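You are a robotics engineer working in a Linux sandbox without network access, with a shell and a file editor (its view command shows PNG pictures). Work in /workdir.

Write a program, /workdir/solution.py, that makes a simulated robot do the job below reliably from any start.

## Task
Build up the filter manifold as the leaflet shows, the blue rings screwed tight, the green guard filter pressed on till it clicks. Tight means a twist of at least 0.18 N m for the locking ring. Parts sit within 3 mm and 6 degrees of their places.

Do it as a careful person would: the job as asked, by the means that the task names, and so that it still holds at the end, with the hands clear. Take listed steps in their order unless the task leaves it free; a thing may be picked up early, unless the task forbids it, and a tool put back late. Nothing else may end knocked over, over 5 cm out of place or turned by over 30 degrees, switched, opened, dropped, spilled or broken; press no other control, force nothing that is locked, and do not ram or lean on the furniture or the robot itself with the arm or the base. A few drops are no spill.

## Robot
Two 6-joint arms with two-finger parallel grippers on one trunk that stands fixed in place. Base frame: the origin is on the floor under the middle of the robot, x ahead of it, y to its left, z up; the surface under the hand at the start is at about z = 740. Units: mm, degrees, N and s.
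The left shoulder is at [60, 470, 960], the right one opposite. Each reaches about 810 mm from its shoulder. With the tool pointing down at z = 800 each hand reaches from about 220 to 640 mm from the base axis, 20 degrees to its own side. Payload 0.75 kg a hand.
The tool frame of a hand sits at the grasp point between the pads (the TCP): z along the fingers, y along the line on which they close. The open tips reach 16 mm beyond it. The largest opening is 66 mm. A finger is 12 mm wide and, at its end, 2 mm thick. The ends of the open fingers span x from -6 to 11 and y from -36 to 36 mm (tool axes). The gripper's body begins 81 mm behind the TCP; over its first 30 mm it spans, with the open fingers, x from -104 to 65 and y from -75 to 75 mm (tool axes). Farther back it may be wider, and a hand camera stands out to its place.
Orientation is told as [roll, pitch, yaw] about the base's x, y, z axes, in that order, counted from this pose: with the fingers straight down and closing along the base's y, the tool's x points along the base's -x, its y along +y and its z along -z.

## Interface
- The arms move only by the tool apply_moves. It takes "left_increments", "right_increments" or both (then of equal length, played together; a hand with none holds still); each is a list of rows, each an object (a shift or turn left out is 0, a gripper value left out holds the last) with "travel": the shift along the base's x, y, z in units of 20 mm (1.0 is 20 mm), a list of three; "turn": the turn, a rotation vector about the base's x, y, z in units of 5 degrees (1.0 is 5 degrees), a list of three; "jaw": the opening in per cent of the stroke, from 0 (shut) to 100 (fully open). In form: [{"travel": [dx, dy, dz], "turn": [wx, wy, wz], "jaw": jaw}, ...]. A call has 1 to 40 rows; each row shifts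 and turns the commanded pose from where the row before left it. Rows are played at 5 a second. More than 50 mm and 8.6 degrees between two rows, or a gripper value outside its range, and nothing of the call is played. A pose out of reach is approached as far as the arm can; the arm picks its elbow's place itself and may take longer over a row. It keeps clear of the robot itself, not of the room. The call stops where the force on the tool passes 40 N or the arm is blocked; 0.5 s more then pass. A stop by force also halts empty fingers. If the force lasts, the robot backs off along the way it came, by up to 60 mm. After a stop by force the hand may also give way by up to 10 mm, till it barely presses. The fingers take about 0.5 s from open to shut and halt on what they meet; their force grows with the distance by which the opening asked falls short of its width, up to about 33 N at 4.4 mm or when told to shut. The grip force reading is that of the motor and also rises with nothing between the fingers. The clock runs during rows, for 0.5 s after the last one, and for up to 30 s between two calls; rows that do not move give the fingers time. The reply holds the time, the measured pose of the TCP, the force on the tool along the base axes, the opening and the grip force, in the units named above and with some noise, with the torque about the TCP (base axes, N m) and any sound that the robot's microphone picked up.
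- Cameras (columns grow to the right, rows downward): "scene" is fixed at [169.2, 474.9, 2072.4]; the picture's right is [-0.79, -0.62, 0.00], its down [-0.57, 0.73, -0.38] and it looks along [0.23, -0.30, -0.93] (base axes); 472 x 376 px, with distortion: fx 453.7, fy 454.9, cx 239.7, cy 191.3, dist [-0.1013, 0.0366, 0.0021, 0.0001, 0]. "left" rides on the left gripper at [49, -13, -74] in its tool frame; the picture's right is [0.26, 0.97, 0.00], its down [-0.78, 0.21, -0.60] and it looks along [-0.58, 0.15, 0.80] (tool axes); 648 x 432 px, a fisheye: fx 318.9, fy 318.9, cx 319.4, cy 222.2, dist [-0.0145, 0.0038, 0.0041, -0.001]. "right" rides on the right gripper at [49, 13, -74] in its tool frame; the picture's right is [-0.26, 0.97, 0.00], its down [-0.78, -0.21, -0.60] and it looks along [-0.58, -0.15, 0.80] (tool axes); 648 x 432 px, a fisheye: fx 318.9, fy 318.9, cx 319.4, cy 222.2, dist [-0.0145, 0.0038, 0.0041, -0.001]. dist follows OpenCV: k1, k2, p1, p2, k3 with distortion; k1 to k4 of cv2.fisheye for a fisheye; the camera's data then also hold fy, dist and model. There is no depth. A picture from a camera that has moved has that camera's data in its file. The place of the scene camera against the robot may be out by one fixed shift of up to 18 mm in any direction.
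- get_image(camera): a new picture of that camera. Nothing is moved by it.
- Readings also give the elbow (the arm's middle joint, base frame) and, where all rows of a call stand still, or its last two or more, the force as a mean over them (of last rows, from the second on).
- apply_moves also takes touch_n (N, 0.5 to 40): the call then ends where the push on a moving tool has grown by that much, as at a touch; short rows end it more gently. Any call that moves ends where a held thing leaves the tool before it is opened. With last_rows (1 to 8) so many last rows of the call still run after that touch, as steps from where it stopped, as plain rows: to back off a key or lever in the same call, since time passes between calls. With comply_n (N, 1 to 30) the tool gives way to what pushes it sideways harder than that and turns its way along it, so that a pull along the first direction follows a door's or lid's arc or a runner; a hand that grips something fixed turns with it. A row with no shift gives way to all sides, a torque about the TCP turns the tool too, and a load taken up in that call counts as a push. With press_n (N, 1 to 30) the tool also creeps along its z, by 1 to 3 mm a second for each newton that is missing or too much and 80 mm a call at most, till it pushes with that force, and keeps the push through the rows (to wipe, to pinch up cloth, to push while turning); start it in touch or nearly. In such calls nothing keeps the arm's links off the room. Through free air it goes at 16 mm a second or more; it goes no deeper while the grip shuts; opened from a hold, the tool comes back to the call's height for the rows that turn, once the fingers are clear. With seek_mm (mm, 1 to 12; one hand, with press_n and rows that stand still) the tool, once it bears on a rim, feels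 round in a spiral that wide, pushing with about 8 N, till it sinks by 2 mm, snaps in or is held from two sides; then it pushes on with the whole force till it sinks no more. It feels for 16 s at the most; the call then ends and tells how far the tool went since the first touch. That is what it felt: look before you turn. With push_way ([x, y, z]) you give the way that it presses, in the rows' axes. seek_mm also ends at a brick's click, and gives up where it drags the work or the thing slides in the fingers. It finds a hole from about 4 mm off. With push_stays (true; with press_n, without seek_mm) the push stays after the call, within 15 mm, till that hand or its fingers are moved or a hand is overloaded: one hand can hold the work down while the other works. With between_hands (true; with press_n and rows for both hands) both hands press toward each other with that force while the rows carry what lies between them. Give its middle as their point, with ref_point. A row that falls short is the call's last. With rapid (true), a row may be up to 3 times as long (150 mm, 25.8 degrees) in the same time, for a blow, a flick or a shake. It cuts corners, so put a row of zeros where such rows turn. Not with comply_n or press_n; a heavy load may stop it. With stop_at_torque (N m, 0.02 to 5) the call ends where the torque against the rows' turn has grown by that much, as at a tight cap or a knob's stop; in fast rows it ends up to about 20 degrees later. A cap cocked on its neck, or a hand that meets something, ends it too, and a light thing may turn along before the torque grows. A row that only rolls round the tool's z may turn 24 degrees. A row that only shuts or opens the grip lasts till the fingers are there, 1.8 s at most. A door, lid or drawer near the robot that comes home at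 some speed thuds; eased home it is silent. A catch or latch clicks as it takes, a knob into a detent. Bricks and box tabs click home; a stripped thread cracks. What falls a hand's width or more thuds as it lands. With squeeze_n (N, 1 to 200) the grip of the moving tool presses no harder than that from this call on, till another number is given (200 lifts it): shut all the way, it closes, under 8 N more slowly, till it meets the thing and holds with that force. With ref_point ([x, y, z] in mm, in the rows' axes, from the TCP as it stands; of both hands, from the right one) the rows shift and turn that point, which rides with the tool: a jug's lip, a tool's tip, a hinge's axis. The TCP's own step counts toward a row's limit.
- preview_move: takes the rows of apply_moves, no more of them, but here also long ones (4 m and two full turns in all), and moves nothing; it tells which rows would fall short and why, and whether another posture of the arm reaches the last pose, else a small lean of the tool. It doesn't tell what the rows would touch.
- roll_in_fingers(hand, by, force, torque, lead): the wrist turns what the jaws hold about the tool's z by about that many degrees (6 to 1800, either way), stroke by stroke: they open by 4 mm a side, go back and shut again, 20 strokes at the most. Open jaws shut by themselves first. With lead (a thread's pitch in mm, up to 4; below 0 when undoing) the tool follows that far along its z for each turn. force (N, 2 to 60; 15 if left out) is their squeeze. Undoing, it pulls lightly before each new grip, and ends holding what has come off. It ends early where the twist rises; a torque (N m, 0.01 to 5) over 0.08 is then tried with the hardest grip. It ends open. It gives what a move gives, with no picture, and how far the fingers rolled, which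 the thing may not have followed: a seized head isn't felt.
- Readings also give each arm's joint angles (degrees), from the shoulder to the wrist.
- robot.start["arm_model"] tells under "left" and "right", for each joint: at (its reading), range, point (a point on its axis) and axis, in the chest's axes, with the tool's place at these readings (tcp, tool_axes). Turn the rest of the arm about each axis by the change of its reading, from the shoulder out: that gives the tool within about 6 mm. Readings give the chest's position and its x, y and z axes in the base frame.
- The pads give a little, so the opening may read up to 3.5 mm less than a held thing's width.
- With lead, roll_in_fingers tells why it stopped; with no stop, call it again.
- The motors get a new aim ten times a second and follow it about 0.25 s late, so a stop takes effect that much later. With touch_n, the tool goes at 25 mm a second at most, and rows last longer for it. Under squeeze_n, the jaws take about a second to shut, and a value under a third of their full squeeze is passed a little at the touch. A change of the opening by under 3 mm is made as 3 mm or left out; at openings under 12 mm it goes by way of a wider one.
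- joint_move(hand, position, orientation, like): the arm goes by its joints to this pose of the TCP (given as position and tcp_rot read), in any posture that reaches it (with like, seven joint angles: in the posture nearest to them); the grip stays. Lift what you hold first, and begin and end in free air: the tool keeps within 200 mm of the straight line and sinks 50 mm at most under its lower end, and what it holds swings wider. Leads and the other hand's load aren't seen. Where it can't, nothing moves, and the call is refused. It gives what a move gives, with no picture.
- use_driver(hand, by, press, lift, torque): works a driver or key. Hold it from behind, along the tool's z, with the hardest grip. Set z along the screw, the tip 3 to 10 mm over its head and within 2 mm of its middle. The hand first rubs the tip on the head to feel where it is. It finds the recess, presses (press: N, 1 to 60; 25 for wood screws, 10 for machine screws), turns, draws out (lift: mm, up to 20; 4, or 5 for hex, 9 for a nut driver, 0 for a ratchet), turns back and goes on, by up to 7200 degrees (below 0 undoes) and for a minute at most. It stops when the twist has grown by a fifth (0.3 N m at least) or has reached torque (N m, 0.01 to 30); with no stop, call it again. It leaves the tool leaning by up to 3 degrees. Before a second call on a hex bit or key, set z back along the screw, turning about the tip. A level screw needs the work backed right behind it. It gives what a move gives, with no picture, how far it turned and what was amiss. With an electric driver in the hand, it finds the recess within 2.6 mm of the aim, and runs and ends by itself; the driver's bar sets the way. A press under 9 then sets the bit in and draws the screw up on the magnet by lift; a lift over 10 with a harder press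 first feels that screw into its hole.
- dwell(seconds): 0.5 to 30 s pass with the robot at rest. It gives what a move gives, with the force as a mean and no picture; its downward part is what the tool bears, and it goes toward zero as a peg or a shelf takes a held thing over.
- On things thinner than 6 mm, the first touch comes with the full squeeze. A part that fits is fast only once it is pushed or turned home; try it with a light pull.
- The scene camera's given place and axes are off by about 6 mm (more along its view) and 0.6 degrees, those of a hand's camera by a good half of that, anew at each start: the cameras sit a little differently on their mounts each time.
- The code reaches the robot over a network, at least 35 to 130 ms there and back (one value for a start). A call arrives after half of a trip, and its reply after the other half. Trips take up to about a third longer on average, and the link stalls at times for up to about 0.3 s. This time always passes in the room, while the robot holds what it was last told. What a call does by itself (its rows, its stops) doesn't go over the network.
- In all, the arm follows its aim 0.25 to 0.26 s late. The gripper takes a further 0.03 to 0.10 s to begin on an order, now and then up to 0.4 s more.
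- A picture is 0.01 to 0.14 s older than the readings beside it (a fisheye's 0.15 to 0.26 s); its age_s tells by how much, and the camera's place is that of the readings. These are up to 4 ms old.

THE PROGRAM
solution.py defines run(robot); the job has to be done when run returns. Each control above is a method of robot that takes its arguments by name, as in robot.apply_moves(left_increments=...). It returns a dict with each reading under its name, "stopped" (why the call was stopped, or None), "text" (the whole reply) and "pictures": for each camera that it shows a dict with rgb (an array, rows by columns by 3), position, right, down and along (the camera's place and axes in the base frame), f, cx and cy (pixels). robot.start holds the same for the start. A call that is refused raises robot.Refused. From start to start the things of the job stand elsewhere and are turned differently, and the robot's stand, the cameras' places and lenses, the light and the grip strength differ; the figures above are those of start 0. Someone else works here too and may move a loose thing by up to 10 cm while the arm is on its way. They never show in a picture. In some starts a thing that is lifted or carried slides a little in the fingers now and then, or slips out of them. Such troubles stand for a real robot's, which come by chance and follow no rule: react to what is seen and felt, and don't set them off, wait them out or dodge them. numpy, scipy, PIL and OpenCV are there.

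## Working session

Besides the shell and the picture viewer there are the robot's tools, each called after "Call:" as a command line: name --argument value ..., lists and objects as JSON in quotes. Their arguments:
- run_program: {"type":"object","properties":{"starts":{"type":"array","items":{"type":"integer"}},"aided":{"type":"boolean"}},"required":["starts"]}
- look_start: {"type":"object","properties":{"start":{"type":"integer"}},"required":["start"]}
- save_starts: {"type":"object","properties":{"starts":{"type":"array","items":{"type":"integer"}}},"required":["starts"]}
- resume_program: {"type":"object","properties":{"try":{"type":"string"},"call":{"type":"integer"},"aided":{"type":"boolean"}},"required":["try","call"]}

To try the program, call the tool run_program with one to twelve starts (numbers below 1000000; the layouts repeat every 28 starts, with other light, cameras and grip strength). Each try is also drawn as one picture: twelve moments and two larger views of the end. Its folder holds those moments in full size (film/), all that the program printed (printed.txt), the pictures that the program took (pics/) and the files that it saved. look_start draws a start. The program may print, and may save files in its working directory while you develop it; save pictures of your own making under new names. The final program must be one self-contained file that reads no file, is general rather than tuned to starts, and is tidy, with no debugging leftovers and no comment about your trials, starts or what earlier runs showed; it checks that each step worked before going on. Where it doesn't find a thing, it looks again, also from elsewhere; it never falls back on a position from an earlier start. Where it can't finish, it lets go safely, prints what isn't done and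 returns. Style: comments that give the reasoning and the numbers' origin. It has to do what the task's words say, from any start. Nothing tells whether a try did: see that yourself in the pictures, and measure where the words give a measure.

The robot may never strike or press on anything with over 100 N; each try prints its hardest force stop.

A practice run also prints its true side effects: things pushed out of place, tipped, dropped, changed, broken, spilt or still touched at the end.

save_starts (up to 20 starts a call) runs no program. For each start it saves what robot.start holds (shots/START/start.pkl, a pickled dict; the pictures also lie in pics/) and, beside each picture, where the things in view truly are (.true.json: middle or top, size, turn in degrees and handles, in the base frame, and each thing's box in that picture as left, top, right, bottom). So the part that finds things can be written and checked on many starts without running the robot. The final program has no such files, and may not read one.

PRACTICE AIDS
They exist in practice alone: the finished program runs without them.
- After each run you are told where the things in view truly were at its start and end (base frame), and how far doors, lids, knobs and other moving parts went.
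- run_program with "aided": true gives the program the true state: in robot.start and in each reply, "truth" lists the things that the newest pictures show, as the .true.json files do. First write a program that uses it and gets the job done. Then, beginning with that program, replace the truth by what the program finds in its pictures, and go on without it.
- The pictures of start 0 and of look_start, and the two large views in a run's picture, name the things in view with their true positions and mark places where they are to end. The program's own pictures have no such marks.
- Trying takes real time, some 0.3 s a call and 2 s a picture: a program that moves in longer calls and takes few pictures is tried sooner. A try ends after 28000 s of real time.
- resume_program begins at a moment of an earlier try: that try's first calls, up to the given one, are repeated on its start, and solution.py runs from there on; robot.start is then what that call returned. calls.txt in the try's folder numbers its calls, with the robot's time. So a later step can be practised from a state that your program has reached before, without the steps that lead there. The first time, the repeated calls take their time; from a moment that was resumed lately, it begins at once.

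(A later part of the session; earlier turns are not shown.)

```bash
cd /workdir/dev; cat src/75_parts.py
```

```text
# ----------------------------------------------------------------------------- moving parts

LIFT = 45.0  # mm that a part is raised before it is carried, enough to draw a head out of its bung
ABOVE = 38.0  # from this high above a stack the camera sees its top past the part in the fingers
LEANS = spin([(0, 0, 0)] + [tilt * about(2, heading)[:, 0] for tilt in np.radians([7, 14, 24])
                            for heading in np.radians(range(0, 360, 45))])
NEAR = box(np.arange(-4.5, 5, 1.5), np.arange(-4.5, 5, 1.5), (-4, -2, 0, 2, 4, 7, 10))
# Aims for one try after another (mm along the camera's view and across it). Rings and lids tend to
# land too near, by so much, and their next try is aimed farther still.
AIMS, SHORT = [(0, 0), (-1.4, 0), (1.4, 0), (0, 1.1), (0, -1.1)], {"ring": 0.5, "lid": 1.2}
ON_RIM = box(np.arange(-24, 25, 3), np.arange(-24, 25, 3), np.arange(-12, 4, 3))


def spot(thing, views, others, reach):
    """Fit a thing that rests within `reach` mm of where it is thought to."""
    turns = about(2, np.radians([0] if abs(thing.axis[2]) > 0.99 else [-12, -6, 0, 6, 12]))
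    return locate(thing, views, others, turns, level_grid(reach, reach / 9),
                  spread=(reach / 2, reach / 2, 0.6), tilt=(0.02, 0.02, 0.15))


def inspect(bench, arm):
    """Measure how the part sits in the fingers, where it may have slid or swung; gives the picture."""
    view, R, thing = bench.look(arm), arm.tool()[1], carried(arm)
    for most, reach in ((12, 6), (90, 12)):
        swings = spin(np.radians(range(-most, most + 1, 6))[:, None] * R[:, 1])
        locate(thing, [view], (), swings, level_grid(reach, 1.5)[:, [0, 2, 1]] @ R.T, arm.at(PINCH),
               spread=(3, 0.5, 3), tilt=(0.02, 0.15, 0.02), frame=R)
        if thing.score > 0.6:
            break
    note('inspect', (thing.at(GRIPS[thing.kind].height) - arm.at(PINCH)) @ R, 'deg %.1f' % (angle(thing.axis, carried(arm).axis) / DEG), thing.score, 'w', arm.width)  #D
    if thing.score > 0.3:
        hold(arm, thing)
    return view


def reach_for(bench, arm, thing, R):
    """Look at the thing from just behind the grasp, then bring the open fingers round it."""
    was, obstacles = thing.copy(), bench.around(thing)
    jaw = jaw_for(grasp_place(thing, R), R, thing.kind, obstacles)
    bench.travel(arm, arm.joints(grasp_place(thing, R) - HOVER * R[:, 2], R, slack=4 * DEG), jaw=jaw)
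    view = bench.look(arm)
    found = spot(thing, [view], bench.things(thing), 9)
    note('hover', thing.middle - was.middle, 'deg %.1f' % (angle(thing.axis, was.axis) / DEG), found); shot(bench, view, [thing], thing.kind + '_hover')  #D
    if found < 0.38:
        thing.foot, thing.axis = was.foot, was.axis
        bench.doubt(thing)
        raise Trouble("the %s is not where it was" % thing.kind)
    R = spin(np.cross(was.axis, thing.axis)) @ R
    if hand_room(grasp_place(thing, R), R, jaw, obstacles, care=0) < -1.5:
        raise Trouble("the %s has moved up to something" % thing.kind)
    glide(arm, grasp_place(thing, R) - 8 * R[:, 2] + 4 * UP, R, step=10, rest=False)
    steer(arm, PINCH, thing.at(GRIPS[thing.kind].height) + UP * 0.5, 1.5)
    return jaw


def pick(bench, arm, thing, R):
    """Take a loose part and lift it clear; gives a picture of it in the fingers."""
    hand = GRIPS[thing.kind]
    jaw = reach_for(bench, arm, thing, R)
    grip(arm, 0, hand.squeeze)
    note('shut', rel(arm, arm.at(PINCH) - thing.at(hand.height)), arm.width)  #D
    bench.loose.remove(thing)
    if not -hand.give - 3 < arm.width - hand.width < 3:
        let_go(arm, jaw)
        raise Trouble("the fingers did not get the %s right" % thing.kind)
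    lift = max([LIFT] + [stack[-1].skin[:, 2].max() - thing.foot[2] + 15 for stack in bench.under(thing)])
    arm.load, thing.tries = thing, 0
    hold(arm, thing.copy())
    thing.foot[1] -= thing.at(hand.height)[1]  # the fingers have drawn it to their middle
    shift(arm, UP * lift)
    view = inspect(bench, arm)
    shot(bench, view, [carried(arm)], thing.kind + '_held')  #D
    return view


def carry_poses(arm, goal):
    """Tool poses, by turn, that put the part in the fingers where the goal is."""
    across = unit(np.cross([0, 1.0, 0], arm.load.axis))
    R = frame_of(goal.axis) @ about(2, TURNS) @ np.array([across, np.cross(arm.load.axis, across), arm.load.axis])
    return goal.foot - R @ arm.load.foot, R


def bring(bench, arm, goal, height):
    """Carry the part to so high above the goal, with the hand turned as suits there.

    Gives the opening that there is room for."""
    p, R = carry_poses(arm, goal)
    costs = pose_costs(arm, grasp_place(goal, R), R, goal.kind, bench.obstacles(), height)
    if not np.isfinite(costs.min()):
        raise Trouble("the %s can't be put there as it is held" % goal.kind)
    best = costs.argmin()
    bench.travel(arm, arm.joints(p[best] + UP * height, R[best], slack=8 * DEG))
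    return jaw_for(grasp_place(goal, R[best]), R[best], goal.kind, bench.obstacles())


def line_up(arm, goal, height):
    """Set the part parallel to the goal and so high above it, leaving the joints sliding down."""
    R = spin(np.cross(carried(arm).axis, goal.axis)) @ arm.tool()[1]
    glide(arm, goal.foot + UP * height - R @ arm.load.foot, R, step=5, rest=False)


def put_down(bench, arm, goal):
    """Leave the part on the bench, to be taken in another way or by the other hand."""
    jaw = bring(bench, arm, goal, LIFT)
    inspect(bench, arm)
    line_up(arm, goal, 15)
    sink(arm, arm.load.foot, goal.foot - UP * 3, 1)
    thing = arm.load
    thing.foot = let_go(arm, jaw).foot * (1, 1, 0) + UP * goal.foot[2]
    thing.axis = goal.axis
    back_off(arm)
    views = [bench.look(arm)]
    if spot(thing, views, bench.things(), 18) < SURE:
        bench.loose.append(thing)  # the arm has to keep clear of it
        views += bench.views_from([thing.middle], 170, views)
        bench.loose.remove(thing)
        spot(thing, views, bench.things(), 18)
    note('left', thing.foot - goal.foot, thing.score, len(views)); shot(bench, views[-1], [thing], thing.kind + '_down')  #D
    if thing.score < 0.42:
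        raise Trouble("the %s did not stay where it was put" % goal.kind)
    bench.loose.append(thing)


def sight(bench, stack, kind, views, hiding):
    """Take the place of what a part is to go on from pictures in which the part shows too: so
    the arm's own error, up to 3 mm, drops out. Gives whether it is there."""
    base = footing(stack, kind)
    probe, others = Thing.around(base.kind, base.middle), bench.things(base) + hiding
    options = dict(spread=(1.5, 1.5, 0.7), tilt=0.01 if len(stack) > 2 else 0.001, reaches=(5, 3, 2))
    fit(probe, views, others, **options)
    if probe.seen >= 80:  # enough shows to tell whether the fit has caught a rim's inner edge for its outer
        locate(probe, views, others, LEANS[:1], box(*[np.arange(-3, 3.1)] * 2, (-1.5, 0, 1.5)), **options)
    note(' sight', base.kind, probe.middle - base.middle, 'deg %.1f' % (angle(probe.axis, UP) / DEG), probe.score, probe.seen)  #D
    if (probe.score - 0.3) * probe.seen > 6:  # 0.3 agree by chance, and a short arc doesn't tell a place
        for thing in stack[2:]:
            if thing is not base:
                thing.move(probe.middle - base.middle)
        base.foot, base.axis = probe.foot, probe.axis
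    return probe.score > 0.25 or probe.seen < 60


def enter(bench, arm, stack, free):
    """From above the stack, get the part over the rim and home; gives whether it went.

    A part that stands on the rim would swing in the fingers if it were slid about, so it is
    rather tried afresh with another aim."""
    if angle(arm.tool()[1][:, 2], -UP) > 26 * DEG:  # the seat would lie beyond the picture's edge
        shift(arm, -UP * ABOVE / 2)
    kind, view = arm.load.kind, inspect(bench, arm)
    there = sight(bench, stack, kind, [view], [carried(arm)])
    shot(bench, view, [carried(arm)] + stack, kind + '_over')  #D
    if not there and not stack[-1].doubted:
        stack[-1].doubted = True
        bench.unchecked.append(stack)
        return False
    goal, foot = seat_on(stack, kind), arm.load.foot
    # The ring's bore is wide; what has to find the funnel is the lip, 11.5 mm up inside it.
    mouth = stack[-1].at(stack[-1].shape.top - 11.5) if kind == "ring" else goal.at(free)
    ahead, (along, across) = unit(view.axes[:, 2] * (1, 1, 0)), AIMS[stack[-1].misses % len(AIMS)]
    mouth += ahead * (SHORT[kind] - along if kind in SHORT else along) + np.cross(UP, ahead) * across
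    line_up(arm, Thing(kind, mouth, goal.axis), 24 if kind == "ring" else 16)
    steer(arm, foot, mouth + UP * 2.5, 0.8, dip=4 if free > 5 else 2.5)
    print(' >', end='')  #D
    if kind == "frit":  # the fingertips would meet the rim first and glance off by more than its 1.5 mm of play
        return True
    if free < 5:  # too shallow to be felt; the picture afterwards tells
        sink(arm, foot, goal.foot - UP, 1, stride=3)
        return True
    if sink(arm, foot, mouth - UP * 5, 3) > 1.5:
        return False
    print(' >', end='')  #D
    arm.sounds = []
    sink(arm, foot, goal.foot - UP * 1.5, 3, stride=9, guided=True)
    print(' >', end='')  #D
    if kind == "guard":  # it clicks at 12 to 24 N, and from 26 N on it slides in the fingers
        for force in range(8, 29, 4):
            if "snap" not in arm.sounds:
                press(arm, foot, np.r_[arm.at(foot)[:2], goal.foot[2]], force)
    note('end', rel(arm, arm.at(foot) - goal.foot), set(arm.sounds))  #D
    return "snap" in arm.sounds if kind == "guard" else arm.at(foot)[2] < goal.foot[2] + min(free / 2, 8)


def tamp(arm, bung):
    """Press a bung home with the fingertips either side of its bore. It seats at 6 to 10 N."""
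    R, top = arm.tool()[1], bung.at(bung.shape.top)
    glide(arm, top + UP * 22 - R @ TIPS, R)
    grip(arm, 24)
    steer(arm, TIPS, top + UP * 8, 1.5, dip=6)
    print(' >', end='')  #D
    sink(arm, TIPS, top - UP * 2, 1)
    print(' >', end='')  #D
    arm.sounds = []  #D
    for force in (8, 15):
        press(arm, TIPS, np.r_[arm.at(TIPS)[:2], top[2] - 1], force)
    note('tamped', rel(arm, arm.at(TIPS) - top), set(arm.sounds))  #D
    arm.aim(arm.q, 8)


def slide_in(bench, stack, frit):
    """Draw a frit off the rim into its recess, with the fingertips on its face. It stops at the
    far wall, so the fingers go 2.5 mm further than needed."""
    face, way = frit.middle + UP * frit.shape.middle, (stack[-1].middle - frit.middle) * (1, 1, 0)
    R = grasp_axes(UP, np.radians([[8], [15], [23], [30]]))
    # The fingers take no more room than on a lid's knob.
    costs = [pose_costs(arm, face - R @ TIPS, R, "lid", bench.around(frit)) for arm in bench.arms]
    side, slant, turn = np.unravel_index(np.argmin(costs), np.shape(costs))
    arm, R = bench.arms[side], R[slant, turn]
    bench.travel(arm, arm.joints(face - R @ TIPS - HOVER * R[:, 2], R, slack=4 * DEG), jaw=14)
    glide(arm, face + UP * 16 - R @ TIPS, R, step=10, rest=False)
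    steer(arm, TIPS, face + UP * 6, 2, dip=5)
    print(' >', end='')  #D
    sink(arm, TIPS, face - UP * 5, 2, stride=3)
    print(' >', end='')  #D
    end = arm.at(TIPS) + way + 2.5 * unit(way)
    for _ in range(10):
        if (end - arm.at(TIPS)) @ way > 0:
            arm.nudge(TIPS, 2.5 * unit(way) - 0.5 * UP, 2)
            say(arm, end - arm.at(TIPS), TIPS)  #D
    arm.aim(arm.q, 8)
    back_off(arm, 66)
    bench.loose.remove(frit)
    if not judge(bench, stack, frit, [bench.look(arm)]):
        raise Trouble("the frit did not slide in")


def shows_frit(frit, head, view):
    """An empty recess has a frit's outline too, but it is no brighter than the rim round it,
    whereas a frit is 1.2 to 1.5 times as bright, unless a lamp glares on the rim."""
    circle = about(2, TURNS)[..., 0]
    rim = head.at(head.shape.top) + 22.3 * circle
    rim = view.brightness(rim[~frit.hides(view.eye, rim)])
    face = view.brightness(frit.at(frit.shape.top) + 10 * circle)
    return min(len(face), len(rim)) > 6 and np.median(face) > 1.12 * np.median(rim)


def find_on(bench, stack, thing, views, shifts):
    """Fit a part that may lie on the stack, off by one of these shifts; gives the fit's score."""
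    locate(thing, views, bench.things(thing), LEANS, shifts, spread=(2.5, 2.5, 3), tilt=0.06)
    if thing.kind == "frit" and not any(shows_frit(thing, stack[-1], view) for view in views):
        thing.score = 0.0
    return thing.score


def misfit(bench, stack, thing, views):
    """Measure a part and what it sits on in the same pictures. Gives how far off it is, as a share
    of what is let pass: a little less than the 3 mm and 6 degrees of the task, and less still
    for a frit, which leans by 5 degrees when it lies on the rim of its recess."""
    sight(bench, stack, thing.kind, views, [thing])
    goal = seat_on(stack, thing.kind)
    thing.foot, thing.axis = goal.foot, goal.axis
    find_on(bench, stack, thing, views, NEAR)
    off, lean = thing.middle - goal.middle, angle(thing.axis, goal.axis) / DEG
    note('PLACED', thing.kind, off, 'deg %.1f' % lean, thing.score, thing.seen, len(views)); shot(bench, views[-1], stack + [thing], thing.kind + '_placed')  #D
    return max(np.linalg.norm(off[:2]) / 2.6, off[2] / (4 if thing.kind == "ring" else 2.6),
               lean / (3.5 if thing.kind == "frit" else 5), 0.38 / (thing.score + 1e-3))


def judge(bench, stack, thing, views):
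    """Add the part to the stack if it sits right; a doubt is settled from more sides.

    A part that sits askew counts as loose, one that isn't there as missing."""
    for attempt in range(3):
        if misfit(bench, stack, thing, views) < (2 if thing.kind == "guard" else 1):  # that one has clicked
            if thing.kind in ("guard", "bung"):  # these sit fast, so their true place is the seat's
                thing.foot, thing.axis = seat_on(stack, thing.kind).foot, UP
            stack.append(thing)
            return True
        if attempt < 2:
            bench.loose.append(thing)  # the arm has to keep clear of it
            views += bench.views_from([seat_on(stack, thing.kind).middle], 150, views)
            bench.loose.remove(thing)
    if thing.score > 0.38:
        bench.loose.append(thing)
    return False


def mount(bench, arm, stack):
    """Fit the part in the fingers on the stack, let go, and look whether it sits right."""
    thing = arm.load
    free = stack[-1].shape.top - SEATS[thing.kind].rise  # this high above its seat it is clear
    jaw = bring(bench, arm, seat_on(stack, thing.kind), free + ABOVE)
    if not enter(bench, arm, stack, free):
        stack[-1].misses += 1
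        arm.aim(arm.q, 8)
        shift(arm, UP * (seat_on(stack, thing.kind).foot[2] + free + ABOVE - carried(arm).foot[2]), 6)
        inspect(bench, arm)
        raise Trouble("the %s did not go home" % thing.kind)
    thing.foot, thing.axis = (left := let_go(arm, jaw)).foot, left.axis
    if thing.kind == "bung":
        tamp(arm, seat_on(stack, "bung"))
    back_off(arm, jaw)
    if not judge(bench, stack, thing, [bench.look(arm)]):
        raise Trouble("the %s does not sit right" % thing.kind)


def look_on_top(bench, stack, kind, views):
    """Look whether a missing part has fallen onto its seat, or onto the rim above that."""
    thing = seat_on(stack, kind)
    misfit(bench, stack, thing, views)
    if thing.score > SURE:
        judge(bench, stack, thing, views)
        return
    thing = Thing(kind, stack[-1].at(stack[-1].shape.top))
    if find_on(bench, stack, thing, views, ON_RIM) > 0.42:
        bench.loose.append(thing)
        # So wide a search also turns up likenesses, so a new picture has to bear it out.
        views = bench.views_from([thing.middle], 150, views)
        if not views or find_on(bench, stack, thing, views, NEAR - UP * 3) < SURE:
            bench.loose.remove(thing)
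    note('TOP', kind, thing.middle, thing.score, thing in bench.loose)  #D


def check_stack(bench, stack):
    """Look whether all that was built on this seat is still there, and whether a missing part has
    come to lie on it. What sits on a faulty part is loose as well."""
    bench.unchecked = [other for other in bench.unchecked if other is not stack]
    parts, views = stack[1:], []
    centre = stack[-1].at(stack[-1].shape.top / 2 - 8 * len(parts))
    for _ in range(2):
        views += bench.views_from([centre], 140 + 15 * len(parts), views)
    if not views:
        return
    for level, thing in enumerate(parts, 1):
        probe = thing.copy()
        # A part that hardly shows lies well under the next one.
        if misfit(bench, stack[:level], probe, views) > 1 and probe.seen > 60 * len(views):
            del stack[level:]
            bench.solids += parts[level:]  # the arm has to keep clear of them
            sits = judge(bench, stack, thing, views)
            del bench.solids[len(bench.solids) - len(parts[level:]):]
            if not sits:
                bench.loose += [upper for upper in parts[level:] if locate(
                    upper, views, bench.things(), LEANS, level_grid(12, 2), tilt=0.06) > 0.38]
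                return
            stack += parts[level:]
    for kind in bench.missing():
        if kind != "guard" and stack in bench.wanting(kind):
            look_on_top(bench, stack, kind, views)
```

```bash
cd /workdir/dev; cat src/77_moves.py src/90_job.py src/70_hand.py
```

```text
# ----------------------------------------------------------------------------- choosing moves

EASY = 12.0  # plain moves cost 1 to 8

# A part in a hand or on the bench, with what it costs the arm to take it, by slant and turn.
Source = collections.namedtuple("Source", "arm thing costs")


def sources_of(bench, thing, obstacles=None):
    obstacles = obstacles or bench.around(thing)
    return [Source(arm, thing, grasp_costs(arm, thing, obstacles, turns=FINE_TURNS)) for arm in bench.arms]


def free_spots(bench, size, obstacles):
    """Places with room to leave a part that reaches so far from its middle, well in from the bench's
    edge: some that both arms get to (710 mm from a shoulder is short of stretched), some on each side."""
    grid = box(np.arange(250, 620, 10), np.arange(-420, 421, 20), [TABLE + 40])
    grid = grid[(grid - bench.origin) @ bench.frame[:, 0] > BENCH_X[0] + size + 12]
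    gaps = room(np.stack([grid, grid - UP * 36], 1), 0, obstacles, 90, floor=0)
    tall = room(grid[:, None] + UP * 110, 0, obstacles, 110, floor=0)
    merit = np.where(gaps > size + 6, np.minimum(gaps - size, 35) + 0.3 * tall, -np.inf)
    merit, spots = merit - 0.12 * np.abs(grid[:, 1]) - 0.05 * np.abs(grid[:, 0] - 330), []
    shared = np.all([np.linalg.norm((grid - arm.shoulder)[:, :2], axis=1) < 710 for arm in bench.arms], 0)
    for region in [shared] * 4 + [grid[:, 1] >= 100, grid[:, 1] <= -100] * 3:
        offered = np.where(region, merit, -np.inf)
        if np.isfinite(offered.max()):
            spots.append(grid[offered.argmax()] * (1, 1, 0) + UP * TABLE)
            merit[np.linalg.norm((grid - spots[-1])[:, :2], axis=1) < 70] = -np.inf
    return spots


def halt_cost(bench, pose):
    """What it costs to leave a part so: more for a barrel on its side that could roll over the
    bench's edge within 250 mm."""
    edge = (pose.middle - bench.origin) @ bench.frame[:, 0] - BENCH_X[0]
    return 8 + 25 * (abs(pose.axis[2]) < 0.3) * max(0, abs(pose.axis @ bench.frame[:, 1]) - edge / 250)


def seat_ends(bench, kind, stacks, obstacles):
    """(arm, stack, cost by slant) of fitting such a part on each stack.

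    Too little slant puts the camera over the part, which then hides its seat: a whole filter soonest."""
    spare = SLANTS / DEG - (15 if kind == "unit" else 8)
    limit = np.where(np.abs(SLANTS) < GRIPS[kind].slant, (spare / np.where(spare < 0, 11, 25)) ** 2, np.inf)
    return [(arm, stack, limit + grasp_costs(arm, seat_on(stack, kind), obstacles,
                                             stack[-1].shape.top - SEATS[kind].rise + ABOVE).min(1))
            for stack in stacks for arm in bench.arms]


def best_move(sources, ends):
    """(cost, source, slant's index, end): a grasp keeps its slant, so that has to suit both ends."""
    return min(((total.min(), source, total.argmin(), end) for source in sources for arm, end, onward in ends
                if arm is source.arm for total in [source.costs.min(1) + onward]),
               key=lambda offer: offer[0], default=(np.inf,) * 4)


def plan_move(bench, sources, stacks, obstacles, direct=True, kept_free=()):
    """The best next move that gets a part to one of the stacks: the source, the slant's index, and
    the stack or a pose on the bench. Where no grasp suits both ends or no arm reaches both, the
    part is left on the bench between, once or more. It is first tried standing with room to fall
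    over, then standing in a gap, then lying."""
    kind, halts = sources[0].thing.kind, []
    shape, ends = SHAPES[kind], seat_ends(bench, kind, stacks, obstacles)
    skipped, hardship = 0 if direct else len(ends), min(source.costs.min() for source in sources)
    flat = [tilt for tilt in shape.safe_rests if np.sin(tilt) < 0.1][:1 if kind == "frit" else 2]
    lying = [tilt for tilt in shape.safe_rests if np.sin(tilt) > 0.1]
    for level, (tilts, size) in enumerate([(flat, shape.size), (flat, shape.radius), (lying, shape.size)]
                                          + [([], 0)] * 3):
        cost, source, slant, end = best_move(sources, ends[skipped:])
        if cost < hardship + EASY * (1, 2, 2, 3, 4, np.inf)[level]:
            break
        for place, (axis, height) in itertools.product(free_spots(bench, size, [*obstacles, *kept_free]),
                                                       shape.poses(tilts, 30 * DEG)):
            pose = Thing.around(kind, place + UP * height, axis)
            halts.append((pose, {arm: grasp_costs(arm, pose, obstacles).min(1) for arm in bench.arms}))
        onwards = [min((costs[arm] + onward).min() for arm, _, onward in ends) for _, costs in halts]
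        ends += [(arm, pose, costs[arm] + onward + halt_cost(bench, pose))
                 for (pose, costs), onward in zip(halts, onwards) for arm in bench.arms if np.isfinite(onward)]
    if not np.isfinite(cost):
        raise Unplanned("no hand can take a %s to its place" % kind)
    note('PLAN', kind, source[0].side, source[1].middle, 'slant %.0f' % (SLANTS[slant] / DEG), 'cost %.1f' % cost, 'level', level, *((end.middle, end.axis) if isinstance(end, Thing) else (end[0].foot,)))  #D
    return source, slant, end


def deliver(bench, arm, end):
    arm.load.tries += 1
    bench.scene = (end if isinstance(end, Thing) else end[0]).foot
    (put_down if isinstance(end, Thing) else mount)(bench, arm, end)


def take(bench, source, slant):
    arm, thing, costs = source
    bench.scene = thing.middle
    return pick(bench, arm, thing, grasp_axes(thing.axis, SLANTS[slant], FINE_TURNS[costs[slant].argmin()]))


def move(bench, source, slant, end):
    take(bench, source, slant)
    deliver(bench, source.arm, end)


def dig_out(bench, thing):
    """The move that takes away a loose part which keeps the hand from this one."""
    costs = min((source.costs for source in sources_of(bench, thing, bench.obstacles(*bench.loose))), key=np.min)
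    slant, turn = np.unravel_index(costs.argmin(), costs.shape)
    R = grasp_axes(thing.axis, SLANTS[slant], FINE_TURNS[turn])
    way = grasp_place(thing, R) - np.outer((0, 0.5, 1), HOVER * R[:, 2])
    for other in bench.loose if np.isfinite(costs.min()) else ():
        if other is not thing and hand_room(way, np.array([R] * 3), 66, [other], floor=0).min() < 3:
            with contextlib.suppress(Unplanned):
                return plan_move(bench, sources_of(bench, other), built_up(bench, other.kind), bench.obstacles(other),
                                 False, sum((hand_blocks(p, R) for p in way), []))
    raise Unplanned("no hand can get at a %s" % thing.kind)


def fetch(bench, kind):
    """Move a loose part of this kind to its seat, or a step nearer to it."""
    stacks = bench.wanting(kind)
    sources = sum((sources_of(bench, thing) for thing in bench.loose if thing.kind == kind), [])
    cost, *plan = best_move(sources, seat_ends(bench, kind, stacks, bench.obstacles()))
    note('PLAN', kind, plan[0].arm.side, plan[0].thing.middle, 'slant %.0f' % (SLANTS[plan[1]] / DEG), 'cost %.1f' % cost, plan[2][0].foot) if cost < EASY else None  #D
    if cost >= EASY:
        _, thing, costs = min(sources, key=lambda source: source.costs.min())
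        try:
            plan = (plan_move(bench, [source for source in sources if source.thing is thing], stacks,
                              bench.obstacles(thing)) if np.isfinite(costs.min()) else dig_out(bench, thing))
        except Unplanned:  # it may be a mere likeness, so the search is to go on elsewhere
            bench.loose.remove(thing)
            bench.solids.append(thing)
            raise
    move(bench, *plan)


def built_up(bench, kind):
    """The stacks for this kind as they will be when it is due."""
    stacks = [[stack[0]] for stack in (bench.stacks[3:] if kind == "guard" else bench.stacks[:3])]
    for stack, name in itertools.product(stacks, STEPS[1:STEPS.index("head" if kind == "unit" else kind)]):
        stack.append(seat_on(stack, name))
        if name == "ring":
            stack[2:] = [Thing("unit", stack[2].foot)]
    return stacks


def take_off(bench, thing):
    """Take a part that lies askew on a stack: to be fitted anew if a seat is ready, else to the bench.
    A frit less than 8 mm off dips into its recess; that leaves too little to hold, so it is slid in."""
    stacks, stack = bench.wanting(thing.kind, thing), bench.under(thing)[0]
    if thing.kind == "frit" and stack in stacks and np.linalg.norm((thing.middle - stack[-1].middle)[:2]) < 8:
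        return slide_in(bench, stack, thing)
    move(bench, *plan_move(bench, sources_of(bench, thing), stacks or built_up(bench, thing.kind),
                           bench.obstacles(thing), direct=bool(stacks)))


def carry_on(bench, arm):
    """Find a way on for the part that a trouble has left in the fingers. It goes to the bench after
    three tries, for a new grasp, and if a stack has to be looked at first."""
    thing, stacks = arm.load, bench.wanting(arm.load.kind)
    likeness = (UP @ about(1, -SLANTS) @ DOWN) @ thing.axis
    source = Source(arm, thing, np.where(likeness == likeness.max(), 0, np.inf)[:, None])
    deliver(bench, arm, plan_move(bench, [source], stacks or built_up(bench, thing.kind), bench.obstacles(),
                                  direct=bool(stacks) and thing.tries < 3 and not bench.unchecked)[2])


def make_way(bench, thing, step):
    """Move a part that stands by the manifold away from it, if what is built there will shut it in."""
    thing.weigh_at = len(STEPS)
    stacks = built_up(bench, thing.kind)
    fitted = sum(stacks, []) + [seat_on(stack, thing.kind) for stack in stacks]
    fitted.append(seat_on(bench.stacks[3][:1], "guard"))
    if min(other.gap(thing.middle) for other in fitted) > 110:
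        return
    gone = [other for other in bench.loose if other.kind in STEPS[:STEPS.index(thing.kind)]]
    later = min(source.costs.min() for source in sources_of(bench, thing, bench.obstacles(thing, *gone) + fitted))
    sources = sources_of(bench, thing)
    now = min(source.costs.min() for source in sources)
    note('WAY', thing.kind, thing.middle, now, later)  #D
    if later > max(EASY, now + 5):
        move(bench, *plan_move(bench, sources, stacks, bench.obstacles(thing) + sum(stacks, []), direct=False))
    elif later > EASY:
        thing.weigh_at = step + 1  # it may come free when its neighbours have gone
# ----------------------------------------------------------------------------- the job

def next_step(bench):
    """(function, further arguments) of what is to be done next, by the leaflet's order."""
    for arm in bench.arms:
        if arm.load:
            return carry_on, arm
    if bench.unchecked:
        return check_stack, bench.unchecked[0]
    if bench.newly_missing():
        return (Bench.hunt,)
    for thing in sorted(bench.loose, key=lambda thing: -thing.middle[2]):
        if bench.under(thing):
            return take_off, thing
    if bench.wanting("unit") and any(thing.kind == "unit" for thing in bench.loose):
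        return fetch, "unit"
    for stack in bench.stacks:
        if stack[-1].kind == "ring":
            return run_down, stack
        if stack[-1].kind == "unit" and not stack[-1].tight:
            return tighten, stack
    for step, kind in enumerate(STEPS):
        if bench.wanting(kind) and any(thing.kind == kind for thing in bench.loose):
            for thing in bench.loose:
                if thing.kind in STEPS[max(2, step + 1):] and thing.weigh_at <= step:
                    return make_way, thing, step
            return fetch, kind
    return None


def get_clear(bench):
    """After a trouble, take the hand out from among things: straight up if laden, else backward."""
    arm = bench.working
    for _ in range(5 if arm else 0):
        p, R = arm.tool()
        if hand_room(p, R, arm.width, bench.obstacles(), arm.load and arm.load.skin) > 12 and p[2] > TABLE + 60:
            break
        shift(arm, 25 * (UP if arm.load else -R[:, 2]), 6)


def built(bench):
    """How far the work has got, counted in parts and tightened rings."""
    return sum(4 + thing.tight if thing.kind == "unit" else 1 for stack in bench.stacks for thing in stack[1:])


def work(bench):
    """Take step after step. It gives up after 14 troubles or 60 steps that bring the work no further."""
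    best, troubles, steps, checked = 0, 0, 0, False
    while troubles < 14 and steps < 60:
        step = next_step(bench)
        if step is None:
            if checked:
                return
            bench.unchecked, bench.lost, checked = list(bench.stacks), [], True
            continue
        checked &= step[0] in (check_stack, Bench.hunt)
        try:
            step[0](bench, *step[1:])
            progress(bench, step)  #D
        except Trouble as trouble:
            print("trying again:", trouble)
            troubles += 1
            if bench.newly_missing() and bench.scene is not None:  # what is gone may have hit a stack
                bench.unchecked = [stack for stack in bench.stacks if len(stack) > 1 and stack[0].kind == "cup"
                                   and np.linalg.norm((stack[0].foot - bench.scene)[:2]) < 130]
            with contextlib.suppress(Trouble):
                get_clear(bench)
        steps += 1
        if built(bench) > best:
            best, troubles, steps = built(bench), 0, 0


def look_round(bench):
    """The survey, made anew if it fails."""
    for _ in range(2):
        try:
            return bench.survey()
        except Trouble as trouble:
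            print("trying again:", trouble)
            bench.stacks, bench.loose, bench.solids = [], [], []
            for arm in bench.arms:
                arm.error[:] = 0
    return bench.survey()


def stand_clear(bench):
    """Leave what a hand still holds on a free spot of the bench, and take the hands away."""
    for arm in bench.arms:
        for place in free_spots(bench, arm.load.size, bench.obstacles()) if arm.load else ():
            with contextlib.suppress(Trouble):
                if arm.load:
                    get_clear(bench)
                    thing = carried(arm)
                    put_down(bench, arm, Thing(thing.kind, place + UP * (thing.foot[2] - thing.skin[:, 2].min()),
                                               thing.axis))
        if arm.load:  # no spot could be reached: it is lowered till something bears it
            with contextlib.suppress(Trouble):
                shift(arm, UP * (TABLE - carried(arm).skin[:, 2].min()), 5, touch_n=12)
            let_go(arm, 66)
    for _ in range(3):
        with contextlib.suppress(Trouble):
            get_clear(bench)
            bench.rest()


def undone(bench):
    """What is left of the leaflet, in words."""
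    fitted = collections.Counter(kind for stack in bench.stacks for thing in stack[1:]
                                 for kind in (UNIT if thing.kind == "unit" else [thing.kind]))
    slack = COUNTS["ring"] - sum(thing.tight for stack in bench.stacks for thing in stack)
    return (["%d %s(s) not fitted" % (count - fitted[kind], kind) for kind, count in COUNTS.items()
             if fitted[kind] < count] + ["%d ring(s) not tight" % slack] * (slack > 0))


def run(robot):
    bench = Bench(robot)
    for part in (look_round, work, stand_clear):
        try:
            if bench.stacks or part is look_round:
                part(bench)
        except Exception as error:  # whatever it is, the hands still have to let go and stand clear
            print("%s broke off: %r" % (part.__name__, error))
    print("not done: " + ", ".join(undone(bench)) if undone(bench) else "the manifold is built up")
# ----------------------------------------------------------------------------- small moves

def carried(arm):
    """The part in the fingers, in the room's frame."""
    p, R = arm.tool()
    return Thing(arm.load.kind, p + R @ arm.load.foot, R @ arm.load.axis)


def hold(arm, thing):
    """Note where this part sits in the fingers."""
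    p, R = arm.tool()
    arm.load.foot, arm.load.axis = (thing.foot - p) @ R, thing.axis @ R


def grip(arm, jaw, squeeze=200):
    arm.call([{"jaw": float(np.clip(jaw / 0.66, 0, 100))}], squeeze_n=squeeze)


def let_go(arm, jaw):
    """Take the push off first, or the freed arm would spring on."""
    arm.aim(arm.q, 8)
    thing, arm.load = arm.load and carried(arm), None
    grip(arm, jaw)
    return thing


def glide(arm, p, R, step=6.0, **options):
    """Go straight to this tool pose, `step` mm a row."""
    p0, R0 = arm.tool()
    shares = np.linspace(0, 1, int(np.linalg.norm(p - p0) / 30) + 2)[1:, None]
    way = arm.joints(p0 + shares * (p - p0), spin(shares * spin_between(R0, R)) @ R0, slack=8 * DEG)
    arm.follow([(q, step) for q in way], **options)


def shift(arm, way, step=10.0, **options):
    """Go straight by this way, or by as much of it as is within reach."""
    p, R = arm.tool()
    ends = p + np.multiply.outer((1, 0.85, 0.7, 0.5), way)
    reached = np.isfinite(arm.joints(ends, np.array([R] * 4), slack=8 * DEG)).all(1)
    glide(arm, ends[reached.argmax()], R, step, **options)


def back_off(arm, jaw=None):
    shift(arm, -HOVER * arm.tool()[1][:, 2], jaw=jaw)


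def steer(arm, point, goal, within, dip=1.5):
    """Bring a point down onto the goal in short steps, lining it up on the way.

    The joints stick and slip, so each step lands about a millimetre off; the last bit is only
    taken once a step has landed well. It may end `dip` mm too low, or on top of something."""
    for _ in range(14):
        off = goal - arm.at(point)
        say(arm, off, point)  #D
        lined_up, touching = np.linalg.norm(off[:2]) < within, arm.bearing() > 4
        if lined_up and (-1.5 < off[2] < dip or touching):
            return
        rise = 0.75 * off[2] if lined_up else 0.7 * (off[2] + 1.5)
        arm.nudge(point, np.r_[0.9 * off[:2], max(rise, 1) if touching else rise])


def sink(arm, point, goal, force, stride=5.0, guided=False):
    """Go down till the point is at the goal's height or is held up against this force; gives
    how far it stays above. A part that is guided by a hole is left to find its own way.

    A joint's friction stalls one step or two. After three it is blocked, whatever the force
    reads, and more steps would only wind the arm up to jump aside when it comes free."""
    stalls = 0
    for _ in range(20):
        off = goal - arm.at(point)
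        say(arm, off, point)  #D
        if off[2] > -0.7:
            break
        step = np.clip(-off[2], 2, stride)
        arm.nudge(point, np.r_[off[:2] * (0.3 if guided else 0.8), -step], force * (stalls > 0))
        stalls = 0 if goal[2] - arm.at(point)[2] - off[2] > 0.3 * step else stalls + 1
        if stalls > 2 or stalls == 2 and arm.bearing() > force / 2:
            break
    return arm.at(point)[2] - goal[2]


def press(arm, point, goal, force):
    """Push straight down at the goal: each joint is told to go as much further as it will yield."""
    R = arm.tool()[1]
    q, deeper = arm.joints(goal - R @ point - np.outer((0, 2), UP), R, slack=1)
    lead = 0.75 * friction(q) * np.clip((deeper - q) / (0.15 * DEG), -1, 1)
    arm.aim(q + lead + arm.yielding(q, point, force), 4)
    say(arm, goal - arm.at(point), point)  #D
```

```bash
cd /workdir/dev; cat src/20_shapes.py; cat t_regrip.py t_job.py rebuild.py build.py; ls ../runs/053_start124 | head -30; grep -n "" ../runs/053_start124/calls.txt | sed -n 950,1000p | cut -c1-220
```

```text
# ----------------------------------------------------------------------------- shapes

class Shape:
    """A round thing: its half outline as (radius, height) corners, anticlockwise, in mm.

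    `faint` lists the corners that make no visible edge, `soft` those that only show against
    the background."""

    def __init__(self, outline, faint=(), soft=()):
        self.outline, self.faint, self.soft = np.array(outline, float), faint, soft
        self.radius, self.top = self.outline.max(0)
        self.middle = (self.outline[:, 1].min() + self.top) / 2
        self.size = np.hypot(self.radius, self.top - self.middle)
        # Signed distances on a 0.25 mm grid: to the thing, and to it with its hollows filled.
        mask = np.zeros((1000, 500), np.uint8)
        cv2.fillPoly(mask, [np.round((self.outline + [0, 80]) * 64).astype(np.int32)], 1, shift=4)
        self.hollow, self.filled = (
            np.float16(cv2.distanceTransform(1 - solid, cv2.DIST_L2, 5)
                       - cv2.distanceTransform(solid, cv2.DIST_L2, 5)) / 4
            for solid in (mask, np.maximum.accumulate(mask[:, ::-1], 1)[:, ::-1].copy()))
        self.skin = np.array([(r * np.cos(a), r * np.sin(a), z)
                              for one, two in zip(self.outline, np.roll(self.outline, -1, 0))
                              for r, z in np.linspace(one, two, int(np.linalg.norm(two - one) / 12) + 1, False)
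                              for a in np.linspace(0, 2 * np.pi, int(r * 0.7) + 1, False)])
        # It can rest on each side of its hull, and safely on those that are wide for its height:
        # these are the tilts of the axis.
        hull = ConvexHull(np.vstack([self.outline, self.outline * (-1, 1)]) - (0, self.middle))
        sides = sorted((np.arccos(-nz), np.linalg.norm(np.diff(hull.points[ends], axis=0)), -depth)
                       for (nr, nz, depth), ends in zip(hull.equations, hull.simplices) if nr > -1e-6)
        self.rests = [tilt for tilt, width, _ in sides if width > 7]
        self.safe_rests = [tilt for tilt, width, height in sides if width > 0.5 * height]

    def poses(self, tilts, step=15 * DEG):
        """(axis, height of the middle) when it touches a level top with its axis so tilted."""
        r, z = self.outline.T
        return [(about(2, heading) @ about(1, tilt) @ UP,
                 (r * np.sin(tilt) - (z - self.middle) * np.cos(tilt)).max())
                for tilt in tilts for heading in (np.arange(0, 6.28, step) if np.sin(tilt) > 0.1 else [0])]

    @staticmethod
    def cell(r, z):
        return np.clip(z * 4 + 320.5, 0, 999).astype(int), np.minimum(r * 4 + 0.5, 499).astype(int)

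    def hides(self, eye, X):
        """Which of the points (in the shape's frame) it hides from the eye."""
        way = unit(eye - X)
        nearest = ((UP * self.middle - X) * way).sum(1, keepdims=True)
        along = np.clip(nearest + np.arange(-self.size, self.size, 1.2), 0.8,
                        np.linalg.norm(eye - X, axis=1, keepdims=True))
        P = X[:, None] + way[:, None] * along[..., None]
        return (self.hollow[self.cell(np.hypot(P[..., 0], P[..., 1]), P[..., 2])] < -0.45).any(1)

    @functools.lru_cache(None)
    def contour(self, slant, distance):
        """Points and directions of the edges seen from an eye in the x-z plane, 4 px apart."""
        eye = UP * self.middle + distance * np.array([np.sin(slant), 0, np.cos(slant)])
        spacing, rows = 4 * distance / 320, []
        walls = np.roll(self.outline, -1, 0) - self.outline
        for i, (r, z) in enumerate(self.outline):
            if r > 0 and i not in self.faint:
                for a in np.linspace(0, 2 * np.pi, int(np.clip(6.3 * r / spacing, 8, 80)), False):
                    facing = walls[[i - 1, i]] @ (z - eye[2], eye[0] * np.cos(a) - r) > 0
                    if not (i in self.soft and facing.all()):
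                        rows.append([r * np.cos(a), r * np.sin(a), z, -np.sin(a), np.cos(a), 0])
            dr, dz = walls[i]
            grazing = dz * r - dr * (z - eye[2])  # where the sight line just touches this wall
            if dz > 2 and abs(grazing) < dz * eye[0]:
                count = max(1, int(np.hypot(dr, dz) * np.sin(slant) / spacing))
                for t, side in itertools.product((np.arange(count) + 0.5) / count, (-1, 1)):
                    a = side * np.arccos(grazing / (dz * eye[0]))
                    out = np.array([np.cos(a), np.sin(a), 0])
                    rows.append([*((r + t * dr) * out + (z + t * dz) * UP), *(dr * out + dz * UP)])
        rows = np.array(rows)
        rows = rows[~self.hides(eye, rows[:, :3])]
        return rows[:, :3], unit(rows[:, 3:])


SHAPES = {
    "guard": Shape([(0, 0), (8, 0), (8, 20), (21.8, 20), (21.8, 28), (4.2, 32), (4.2, 49), (0, 49)],
                   faint=[2, 5]),
    "bung": Shape([(5, 0), (13.4, 0), (15.6, 17.5), (21, 17.5), (21, 28), (7, 28), (5, 26)],
                  faint=[0, 2, 5]),
    "head": Shape([(0, 0), (4.5, 0), (4.5, 31.7), (10.3, 31.7), (24.9, 38), (24.9, 66), (19.4, 66),
                   (19.4, 62.5), (0, 62.5)], faint=[2], soft=[3]),
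    "frit": Shape([(0, 0), (17.9, 0), (17.9, 6), (0, 6)]),
    "funnel": Shape([(18.5, 0), (24.3, 0), (24.3, 2.5), (21.3, 2.5), (21.3, 62), (18.5, 62)], faint=[0, 3]),
    "ring": Shape([(25.5, 0), (29.1, 0), (29.1, 17), (22, 17), (22, 11.5), (25.5, 11.5)]),
    # Head, frit, funnel and ring screwed together.
    "unit": Shape([(0, 0), (4.5, 0), (4.5, 31.7), (10.3, 31.7), (24.9, 38), (24.9, 57.8), (29.1, 57.8),
                   (29.1, 74.8), (21.3, 74.8), (21.3, 128), (18.5, 128), (18.5, 68.5), (0, 68.5)],
                  faint=[2, 5, 11], soft=[3]),
    "lid": Shape([(0, 0), (25, 0), (25, 11.2), (6.7, 11.2), (6.7, 25), (0, 25)]),
    # The fixed things are given from the bench up.
    "cup": Shape([(0, 39), (19.2, 39), (19.2, 61.3), (15.8, 61.3), (15.8, 41), (0, 41)], faint=[4]),
    "nipple": Shape([(0, 30), (8, 30), (8, 45.2), (5, 45.2), (5, 57.5), (0, 57.5)], faint=[1]),
}


class Thing:
    """A round thing in the room: `foot` is height 0 of its outline, `axis` points up that outline."""

    def __init__(self, kind, foot, axis=UP):
        self.kind, self.shape = kind, SHAPES[kind]
        self.foot, self.axis = np.array(foot, float), np.array(axis, float)
        self.size = self.shape.size
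        self.tight = False  # of a unit: its ring has been tightened
        self.weigh_at = 0  # of a loose part: the step at which to weigh whether it has to make way
        self.doubted = False  # of a fitted part: a picture from above has failed to show it
        self.misses = 0  # of a fitted part: how often the next one has failed to go on it
        self.tries = 0  # of a part in the fingers: how often it has been brought to a place
        self.score, self.seen = 0.0, 0  # of its last fit: the share of edge points met, and their number

    @classmethod
    def around(cls, kind, middle, axis=UP):
        return cls(kind, middle - axis * SHAPES[kind].middle, axis)

    @property
    def middle(self):
        return self.foot + self.axis * self.shape.middle

    @property
    def skin(self):
        """Points all over its surface."""
        return self.foot + self.shape.skin @ frame_of(self.axis).T

    @property
    def bulk(self):
        """The same without an upright stem, which may stand in a hole of the rack."""
        return self.skin[(np.hypot(*self.shape.skin.T[:2]) > 6) | (self.axis[2] < 0.9)]

    def move(self, way, turn=np.eye(3)):
        middle, self.axis = self.middle + way, turn @ self.axis
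        self.foot = middle - self.axis * self.shape.middle

    def copy(self):
        return Thing(self.kind, self.foot, self.axis)

    def at(self, height):
        return self.foot + self.axis * height

    def flipped(self):
        """Its likeness end for end, the widest part staying where it is."""
        r, z = self.shape.outline.T
        wide = z[r > 0.8 * r.max()]
        return Thing(self.kind, self.foot + self.axis * (wide.min() + wide.max()), -self.axis)

    def gap(self, X):
        d = X - self.foot
        z = d @ self.axis
        return self.shape.filled[self.shape.cell(np.sqrt(np.abs((d * d).sum(-1) - z * z)), z)]

    def hides(self, eye, X):
        frame = frame_of(self.axis)
        return self.shape.hides((eye - self.foot) @ frame, (X - self.foot) @ frame)

    def edges(self, eye):
        way = eye - self.middle
        distance = np.linalg.norm(way)
        x = unit(way - self.axis * (way @ self.axis) + 1e-6)
        frame = np.array([x, np.cross(self.axis, x), self.axis])
        X, T = self.shape.contour(round(angle(way / distance, self.axis) / 0.04) * 0.04,
                                  1.15 ** round(np.log(distance) / np.log(1.15)))
        return self.foot + X @ frame, T @ frame


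class Block:
    """A convex solid, the hull of its corners."""

    def __init__(self, corners):
        self.corners = np.array(corners, float)
        self.planes = ConvexHull(self.corners).equations
        same = np.abs(self.planes[:, None] - self.planes).max(2) < 1e-4
        self.planes = self.planes[np.unique(same.argmax(0))]
        self.middle = self.corners.mean(0)
        self.size = np.linalg.norm(self.corners - self.middle, axis=1).max()
        self.skin = self.bulk = self.corners

    def move(self, way, turn=np.eye(3)):
        self.__init__(self.middle + way + (self.corners - self.middle) @ turn.T)

    def edges(self, eye):
        on = np.abs(self.corners @ self.planes[:, :3].T + self.planes[:, 3]) < 0.05
        facing, X, T = self.planes[:, :3] @ eye + self.planes[:, 3] > 0, [], []
        for (a, on_a), (b, on_b) in itertools.combinations(zip(self.corners, on), 2):
            if (on_a & on_b).sum() > 1 and (on_a & on_b & facing).any():
                count = int(np.linalg.norm(b - a) / 5) + 1
                X += list(np.linspace(a, b, 2 * count + 1)[1::2])
                T += [unit(b - a)] * count
        return np.reshape(X, (-1, 3)), np.reshape(T, (-1, 3))

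    def gap(self, X):
        return (X @ self.planes[:, :3].T + self.planes[:, 3]).max(-1)

    def hides(self, eye, X, margin=-0.4):
        outside = self.planes[:, :3] @ eye + self.planes[:, 3] - margin
        slope = (X - eye) @ self.planes[:, :3].T + 1e-9
        meet = -outside / slope
        entry = np.where(slope < 0, meet, 0).max(-1)
        return entry < np.minimum(np.where(slope > 0, meet, 1).min(-1), 1)


def box(x, y, z):
    return np.array(list(itertools.product(x, y, z)), float)


# A finger's cross sections in the tool frame as (z, x from, x to, y from, y to), y counted
# outward from the opening. Fitted to its outline in the hand cameras at seven openings.
FINGER = np.array([(16.1, -1.7, 8.1, 0, 2), (-45, -23.7, 20.4, 6, 28.4),
                   (-44, -23, 24, 6, 28), (-52, -27, 30.5, 6.5, 33), (-81, -27, 30.5, 6.5, 36)])


@functools.lru_cache(None)
def finger_blocks(width):
    return [Block(np.vstack([box((x0, x1), (side * (width / 2 + y0), side * (width / 2 + y1)), [z])
                             for z, x0, x1, y0, y1 in sections]))
            for side in (-1, 1) for sections in (FINGER[:2], FINGER[2:])]
def run(robot):
    B=begin(robot); B.robot.B=B; holder,arm=B.arms
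    for a in B.arms: a.read(robot.start); a.lag=np.zeros(6); tell(a,a.side)
    R,sweep=arm.R0,75*DEG
    for a in B.arms: shot(B,B.look(a),[carried(arm)],'end_'+a.side)
    holder.load=carried(arm); hold(holder,carried(arm))
    try:
        regrip(B,arm,R,sweep)
        for k in range(6):
            if twist(arm,holder,sweep): break
            regrip(B,arm,R,sweep)
        print('TIGHT',k); arm.load.tight=holder.load.tight=True
        let_go(arm,66)
    except Trouble as e: print('TROUBLE',e)
    part_hands(B,arm); progress(B,(part_hands,))
    try:
        for _ in range(4):
            step=next_step(B)
            if step[0] is fetch and step[1]=='lid': break
            try: step[0](B,*step[1:]); progress(B,step)
            except Trouble as e: print('TROUBLE',e); get_clear(B)
    finally: pickle.dump(B.robot.log,open('calls.pkl','wb'))
    print(' '*2100); print('END')
def run(robot):
    B=begin(robot); B.robot.B=B
    if not STATE:
        look_round(B); progress(B,(Bench.survey,''))
        for t in B.loose:
            if t.axis[2]<.99 or t.score<.6: note(' odd',t.kind,t.middle,t.axis*10,t.score)
    try: work(B); stand_clear(B)
    finally: pickle.dump(B.robot.log,open('calls.pkl','wb'))
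    print(' '*2100); print('END',undone(B),B.robot.t)
exec(open('/workdir/dev/lib.py').read())
d='/workdir/runs/053_start124/pics/'
P=sorted(glob.glob(d+'*.png'),key=lambda p:int(os.path.basename(p).split('_')[0]))[3:]
it=iter(P); B=blank()
def look(self,arm):
    f=next(it); assert arm.side in f; v=View(arm,picture(f)); arm.q=v.q; return v
Bench.look=look; Arm.follow=lambda *a,**k:None; Bench.travel=lambda *a,**k:None
B.survey(); print(B.missing(),B.origin)
L,R=B.arms
for s in B.stacks[:3]: s.append(seat_on(s,'bung'))
for s in B.stacks[1:3]: s.append(seat_on(s,'unit')); s[-1].tight=True
B.stacks[3].append(seat_on(B.stacks[3],'guard')); B.units=3
B.loose=[t for t in B.loose if t.kind=='lid']; print([t.middle for t in B.loose])
it=iter([d+'1024_right.png']); R.width=57.5; v=B.look(R); p,Rt=R.tool()
R.load=Thing('unit',np.zeros(3)); ax=about(2,-MEETING_HEADING)@about(1,MEETING_TILT)@UP
hold(R,Thing('unit',R.at(PINCH)-ax*67.8,ax))
def note(*a,end='\n'): print(*a)
it=iter([d+'1024_right.png']); inspect(B,R); R.R0=Rt; B.working=R
cv2.imwrite('/tmp/a.png',draw(v,[carried(R)]))
for n in ('1026_left','1028_left'):
    it=iter([d+n+'.png']); v=B.look(L); f=carried(R); line=np.linspace(-9,9,9); print(locate(f,[v],(),LEANS[:1],box(line,line,line),spread=[4.5]*3,tilt=.03),f.foot-carried(R).foot)
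pickle.dump((989,dump(B)),open('/tmp/ck124.pkl','wb'))
ims=[]
it=iter([d+'1015_right.png']); v=B.look(R); u=seat_on(B.stacks[0],'unit'); print(spot(u,[v],B.things(),9),u.foot,u.axis,'slant',angle(R.tool()[1][:,2],-UP)/DEG); ims.append(draw(v,[u]))
Rg=R.tool()[1]; R.load.foot,R.load.axis=(u.foot-grasp_place(u,Rg))@Rg,u.axis@Rg
for n in ('1021_right','1024_right'):
    it=iter([d+n+'.png']*2); v=B.look(R); inspect(B,R); ims.append(draw(v,[carried(R)])); print(carried(R).axis, R.load.axis, carried(R).at(66))
for n in ('1026_left','1028_left'):
    it=iter([d+n+'.png']); v=B.look(L); f=carried(R); line=np.linspace(-9,9,9); print(locate(f,[v],(),LEANS[:1],box(line,line,line),spread=[4.5]*3,tilt=.03),f.foot-carried(R).foot,f.axis); ims.append(draw(v,[f]))
sheet(ims,2,'/tmp/b.png')
pickle.dump((989,dump(B)),open('/tmp/ck124.pkl','wb'))
"""build.py main.py [checkpoint.pkl] | build.py final"""
import sys,glob,base64,zlib,pickle
D='/workdir/dev/'
parts=[open(f).read() for f in sorted(glob.glob(D+'src/[0-9]*.py'))]
if sys.argv[1]=='final': parts=[''.join(l for l in p.splitlines(True) if not l.rstrip().endswith('#D')) for p in parts]
else:
    state=''
    if len(sys.argv)>2:
        raw=open(sys.argv[2],'rb').read(); state=base64.b64encode(zlib.compress(raw)).decode(); print('call',pickle.loads(raw)[0])
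    parts+=[f'STATE={state!r}',open(D+'d_state.py').read(),open(D+'d_run.py').read(),open(D+sys.argv[1]).read()]
open('/workdir/solution.py','w').write('\n\n'.join(p.rstrip('\n')+'\n' for p in parts))
calls.txt
film
film.png
pics
printed.txt
solution.py
950:950 1572.8 s apply_moves
951:951 1574.2 s apply_moves
952:952 1576.1 s apply_moves
953:953 1579.2 s apply_moves
954:954 1579.4 s get_image
955:955 1584.4 s apply_moves
956:956 1584.6 s get_image
957:957 1586.8 s apply_moves
958:958 1587.9 s apply_moves
959:959 1588.7 s apply_moves
960:960 1590.3 s apply_moves
961:961 1592.8 s apply_moves
962:962 1592.9 s get_image
963:963 1594.9 s apply_moves
964:964 1599.4 s apply_moves
965:965 1599.6 s get_image
966:966 1605.0 s apply_moves
967:967 1605.2 s get_image
968:968 1607.7 s apply_moves
969:969 1607.8 s get_image
970:970 1609.7 s apply_moves
971:971 1611.3 s apply_moves
972:972 1612.7 s apply_moves
973:973 1614.2 s apply_moves
974:974 1615.8 s apply_moves
975:975 1617.0 s apply_moves
976:976 1618.2 s apply_moves
977:977 1619.5 s apply_moves
978:978 1620.8 s apply_moves
979:979 1622.1 s apply_moves
980:980 1623.3 s apply_moves
981:981 1624.6 s apply_moves
982:982 1625.9 s apply_moves
983:983 1627.1 s apply_moves
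984:984 1628.4 s apply_moves
985:985 1629.7 s apply_moves
986:986 1631.0 s apply_moves
987:987 1632.2 s apply_moves
988:988 1633.5 s apply_moves
989:989 1634.8 s apply_moves
990:990 1635.6 s apply_moves
991:991 1636.6 s apply_moves
992:992 1641.1 s apply_moves
993:993 1642.7 s apply_moves
994:994 1643.5 s apply_moves
995:995 1644.6 s apply_moves
996:996 1647.7 s apply_moves
997:997 1652.5 s apply_moves
998:998 1656.3 s apply_moves
999:999 1656.5 s get_image
1000:1000 1660.6 s apply_moves
```

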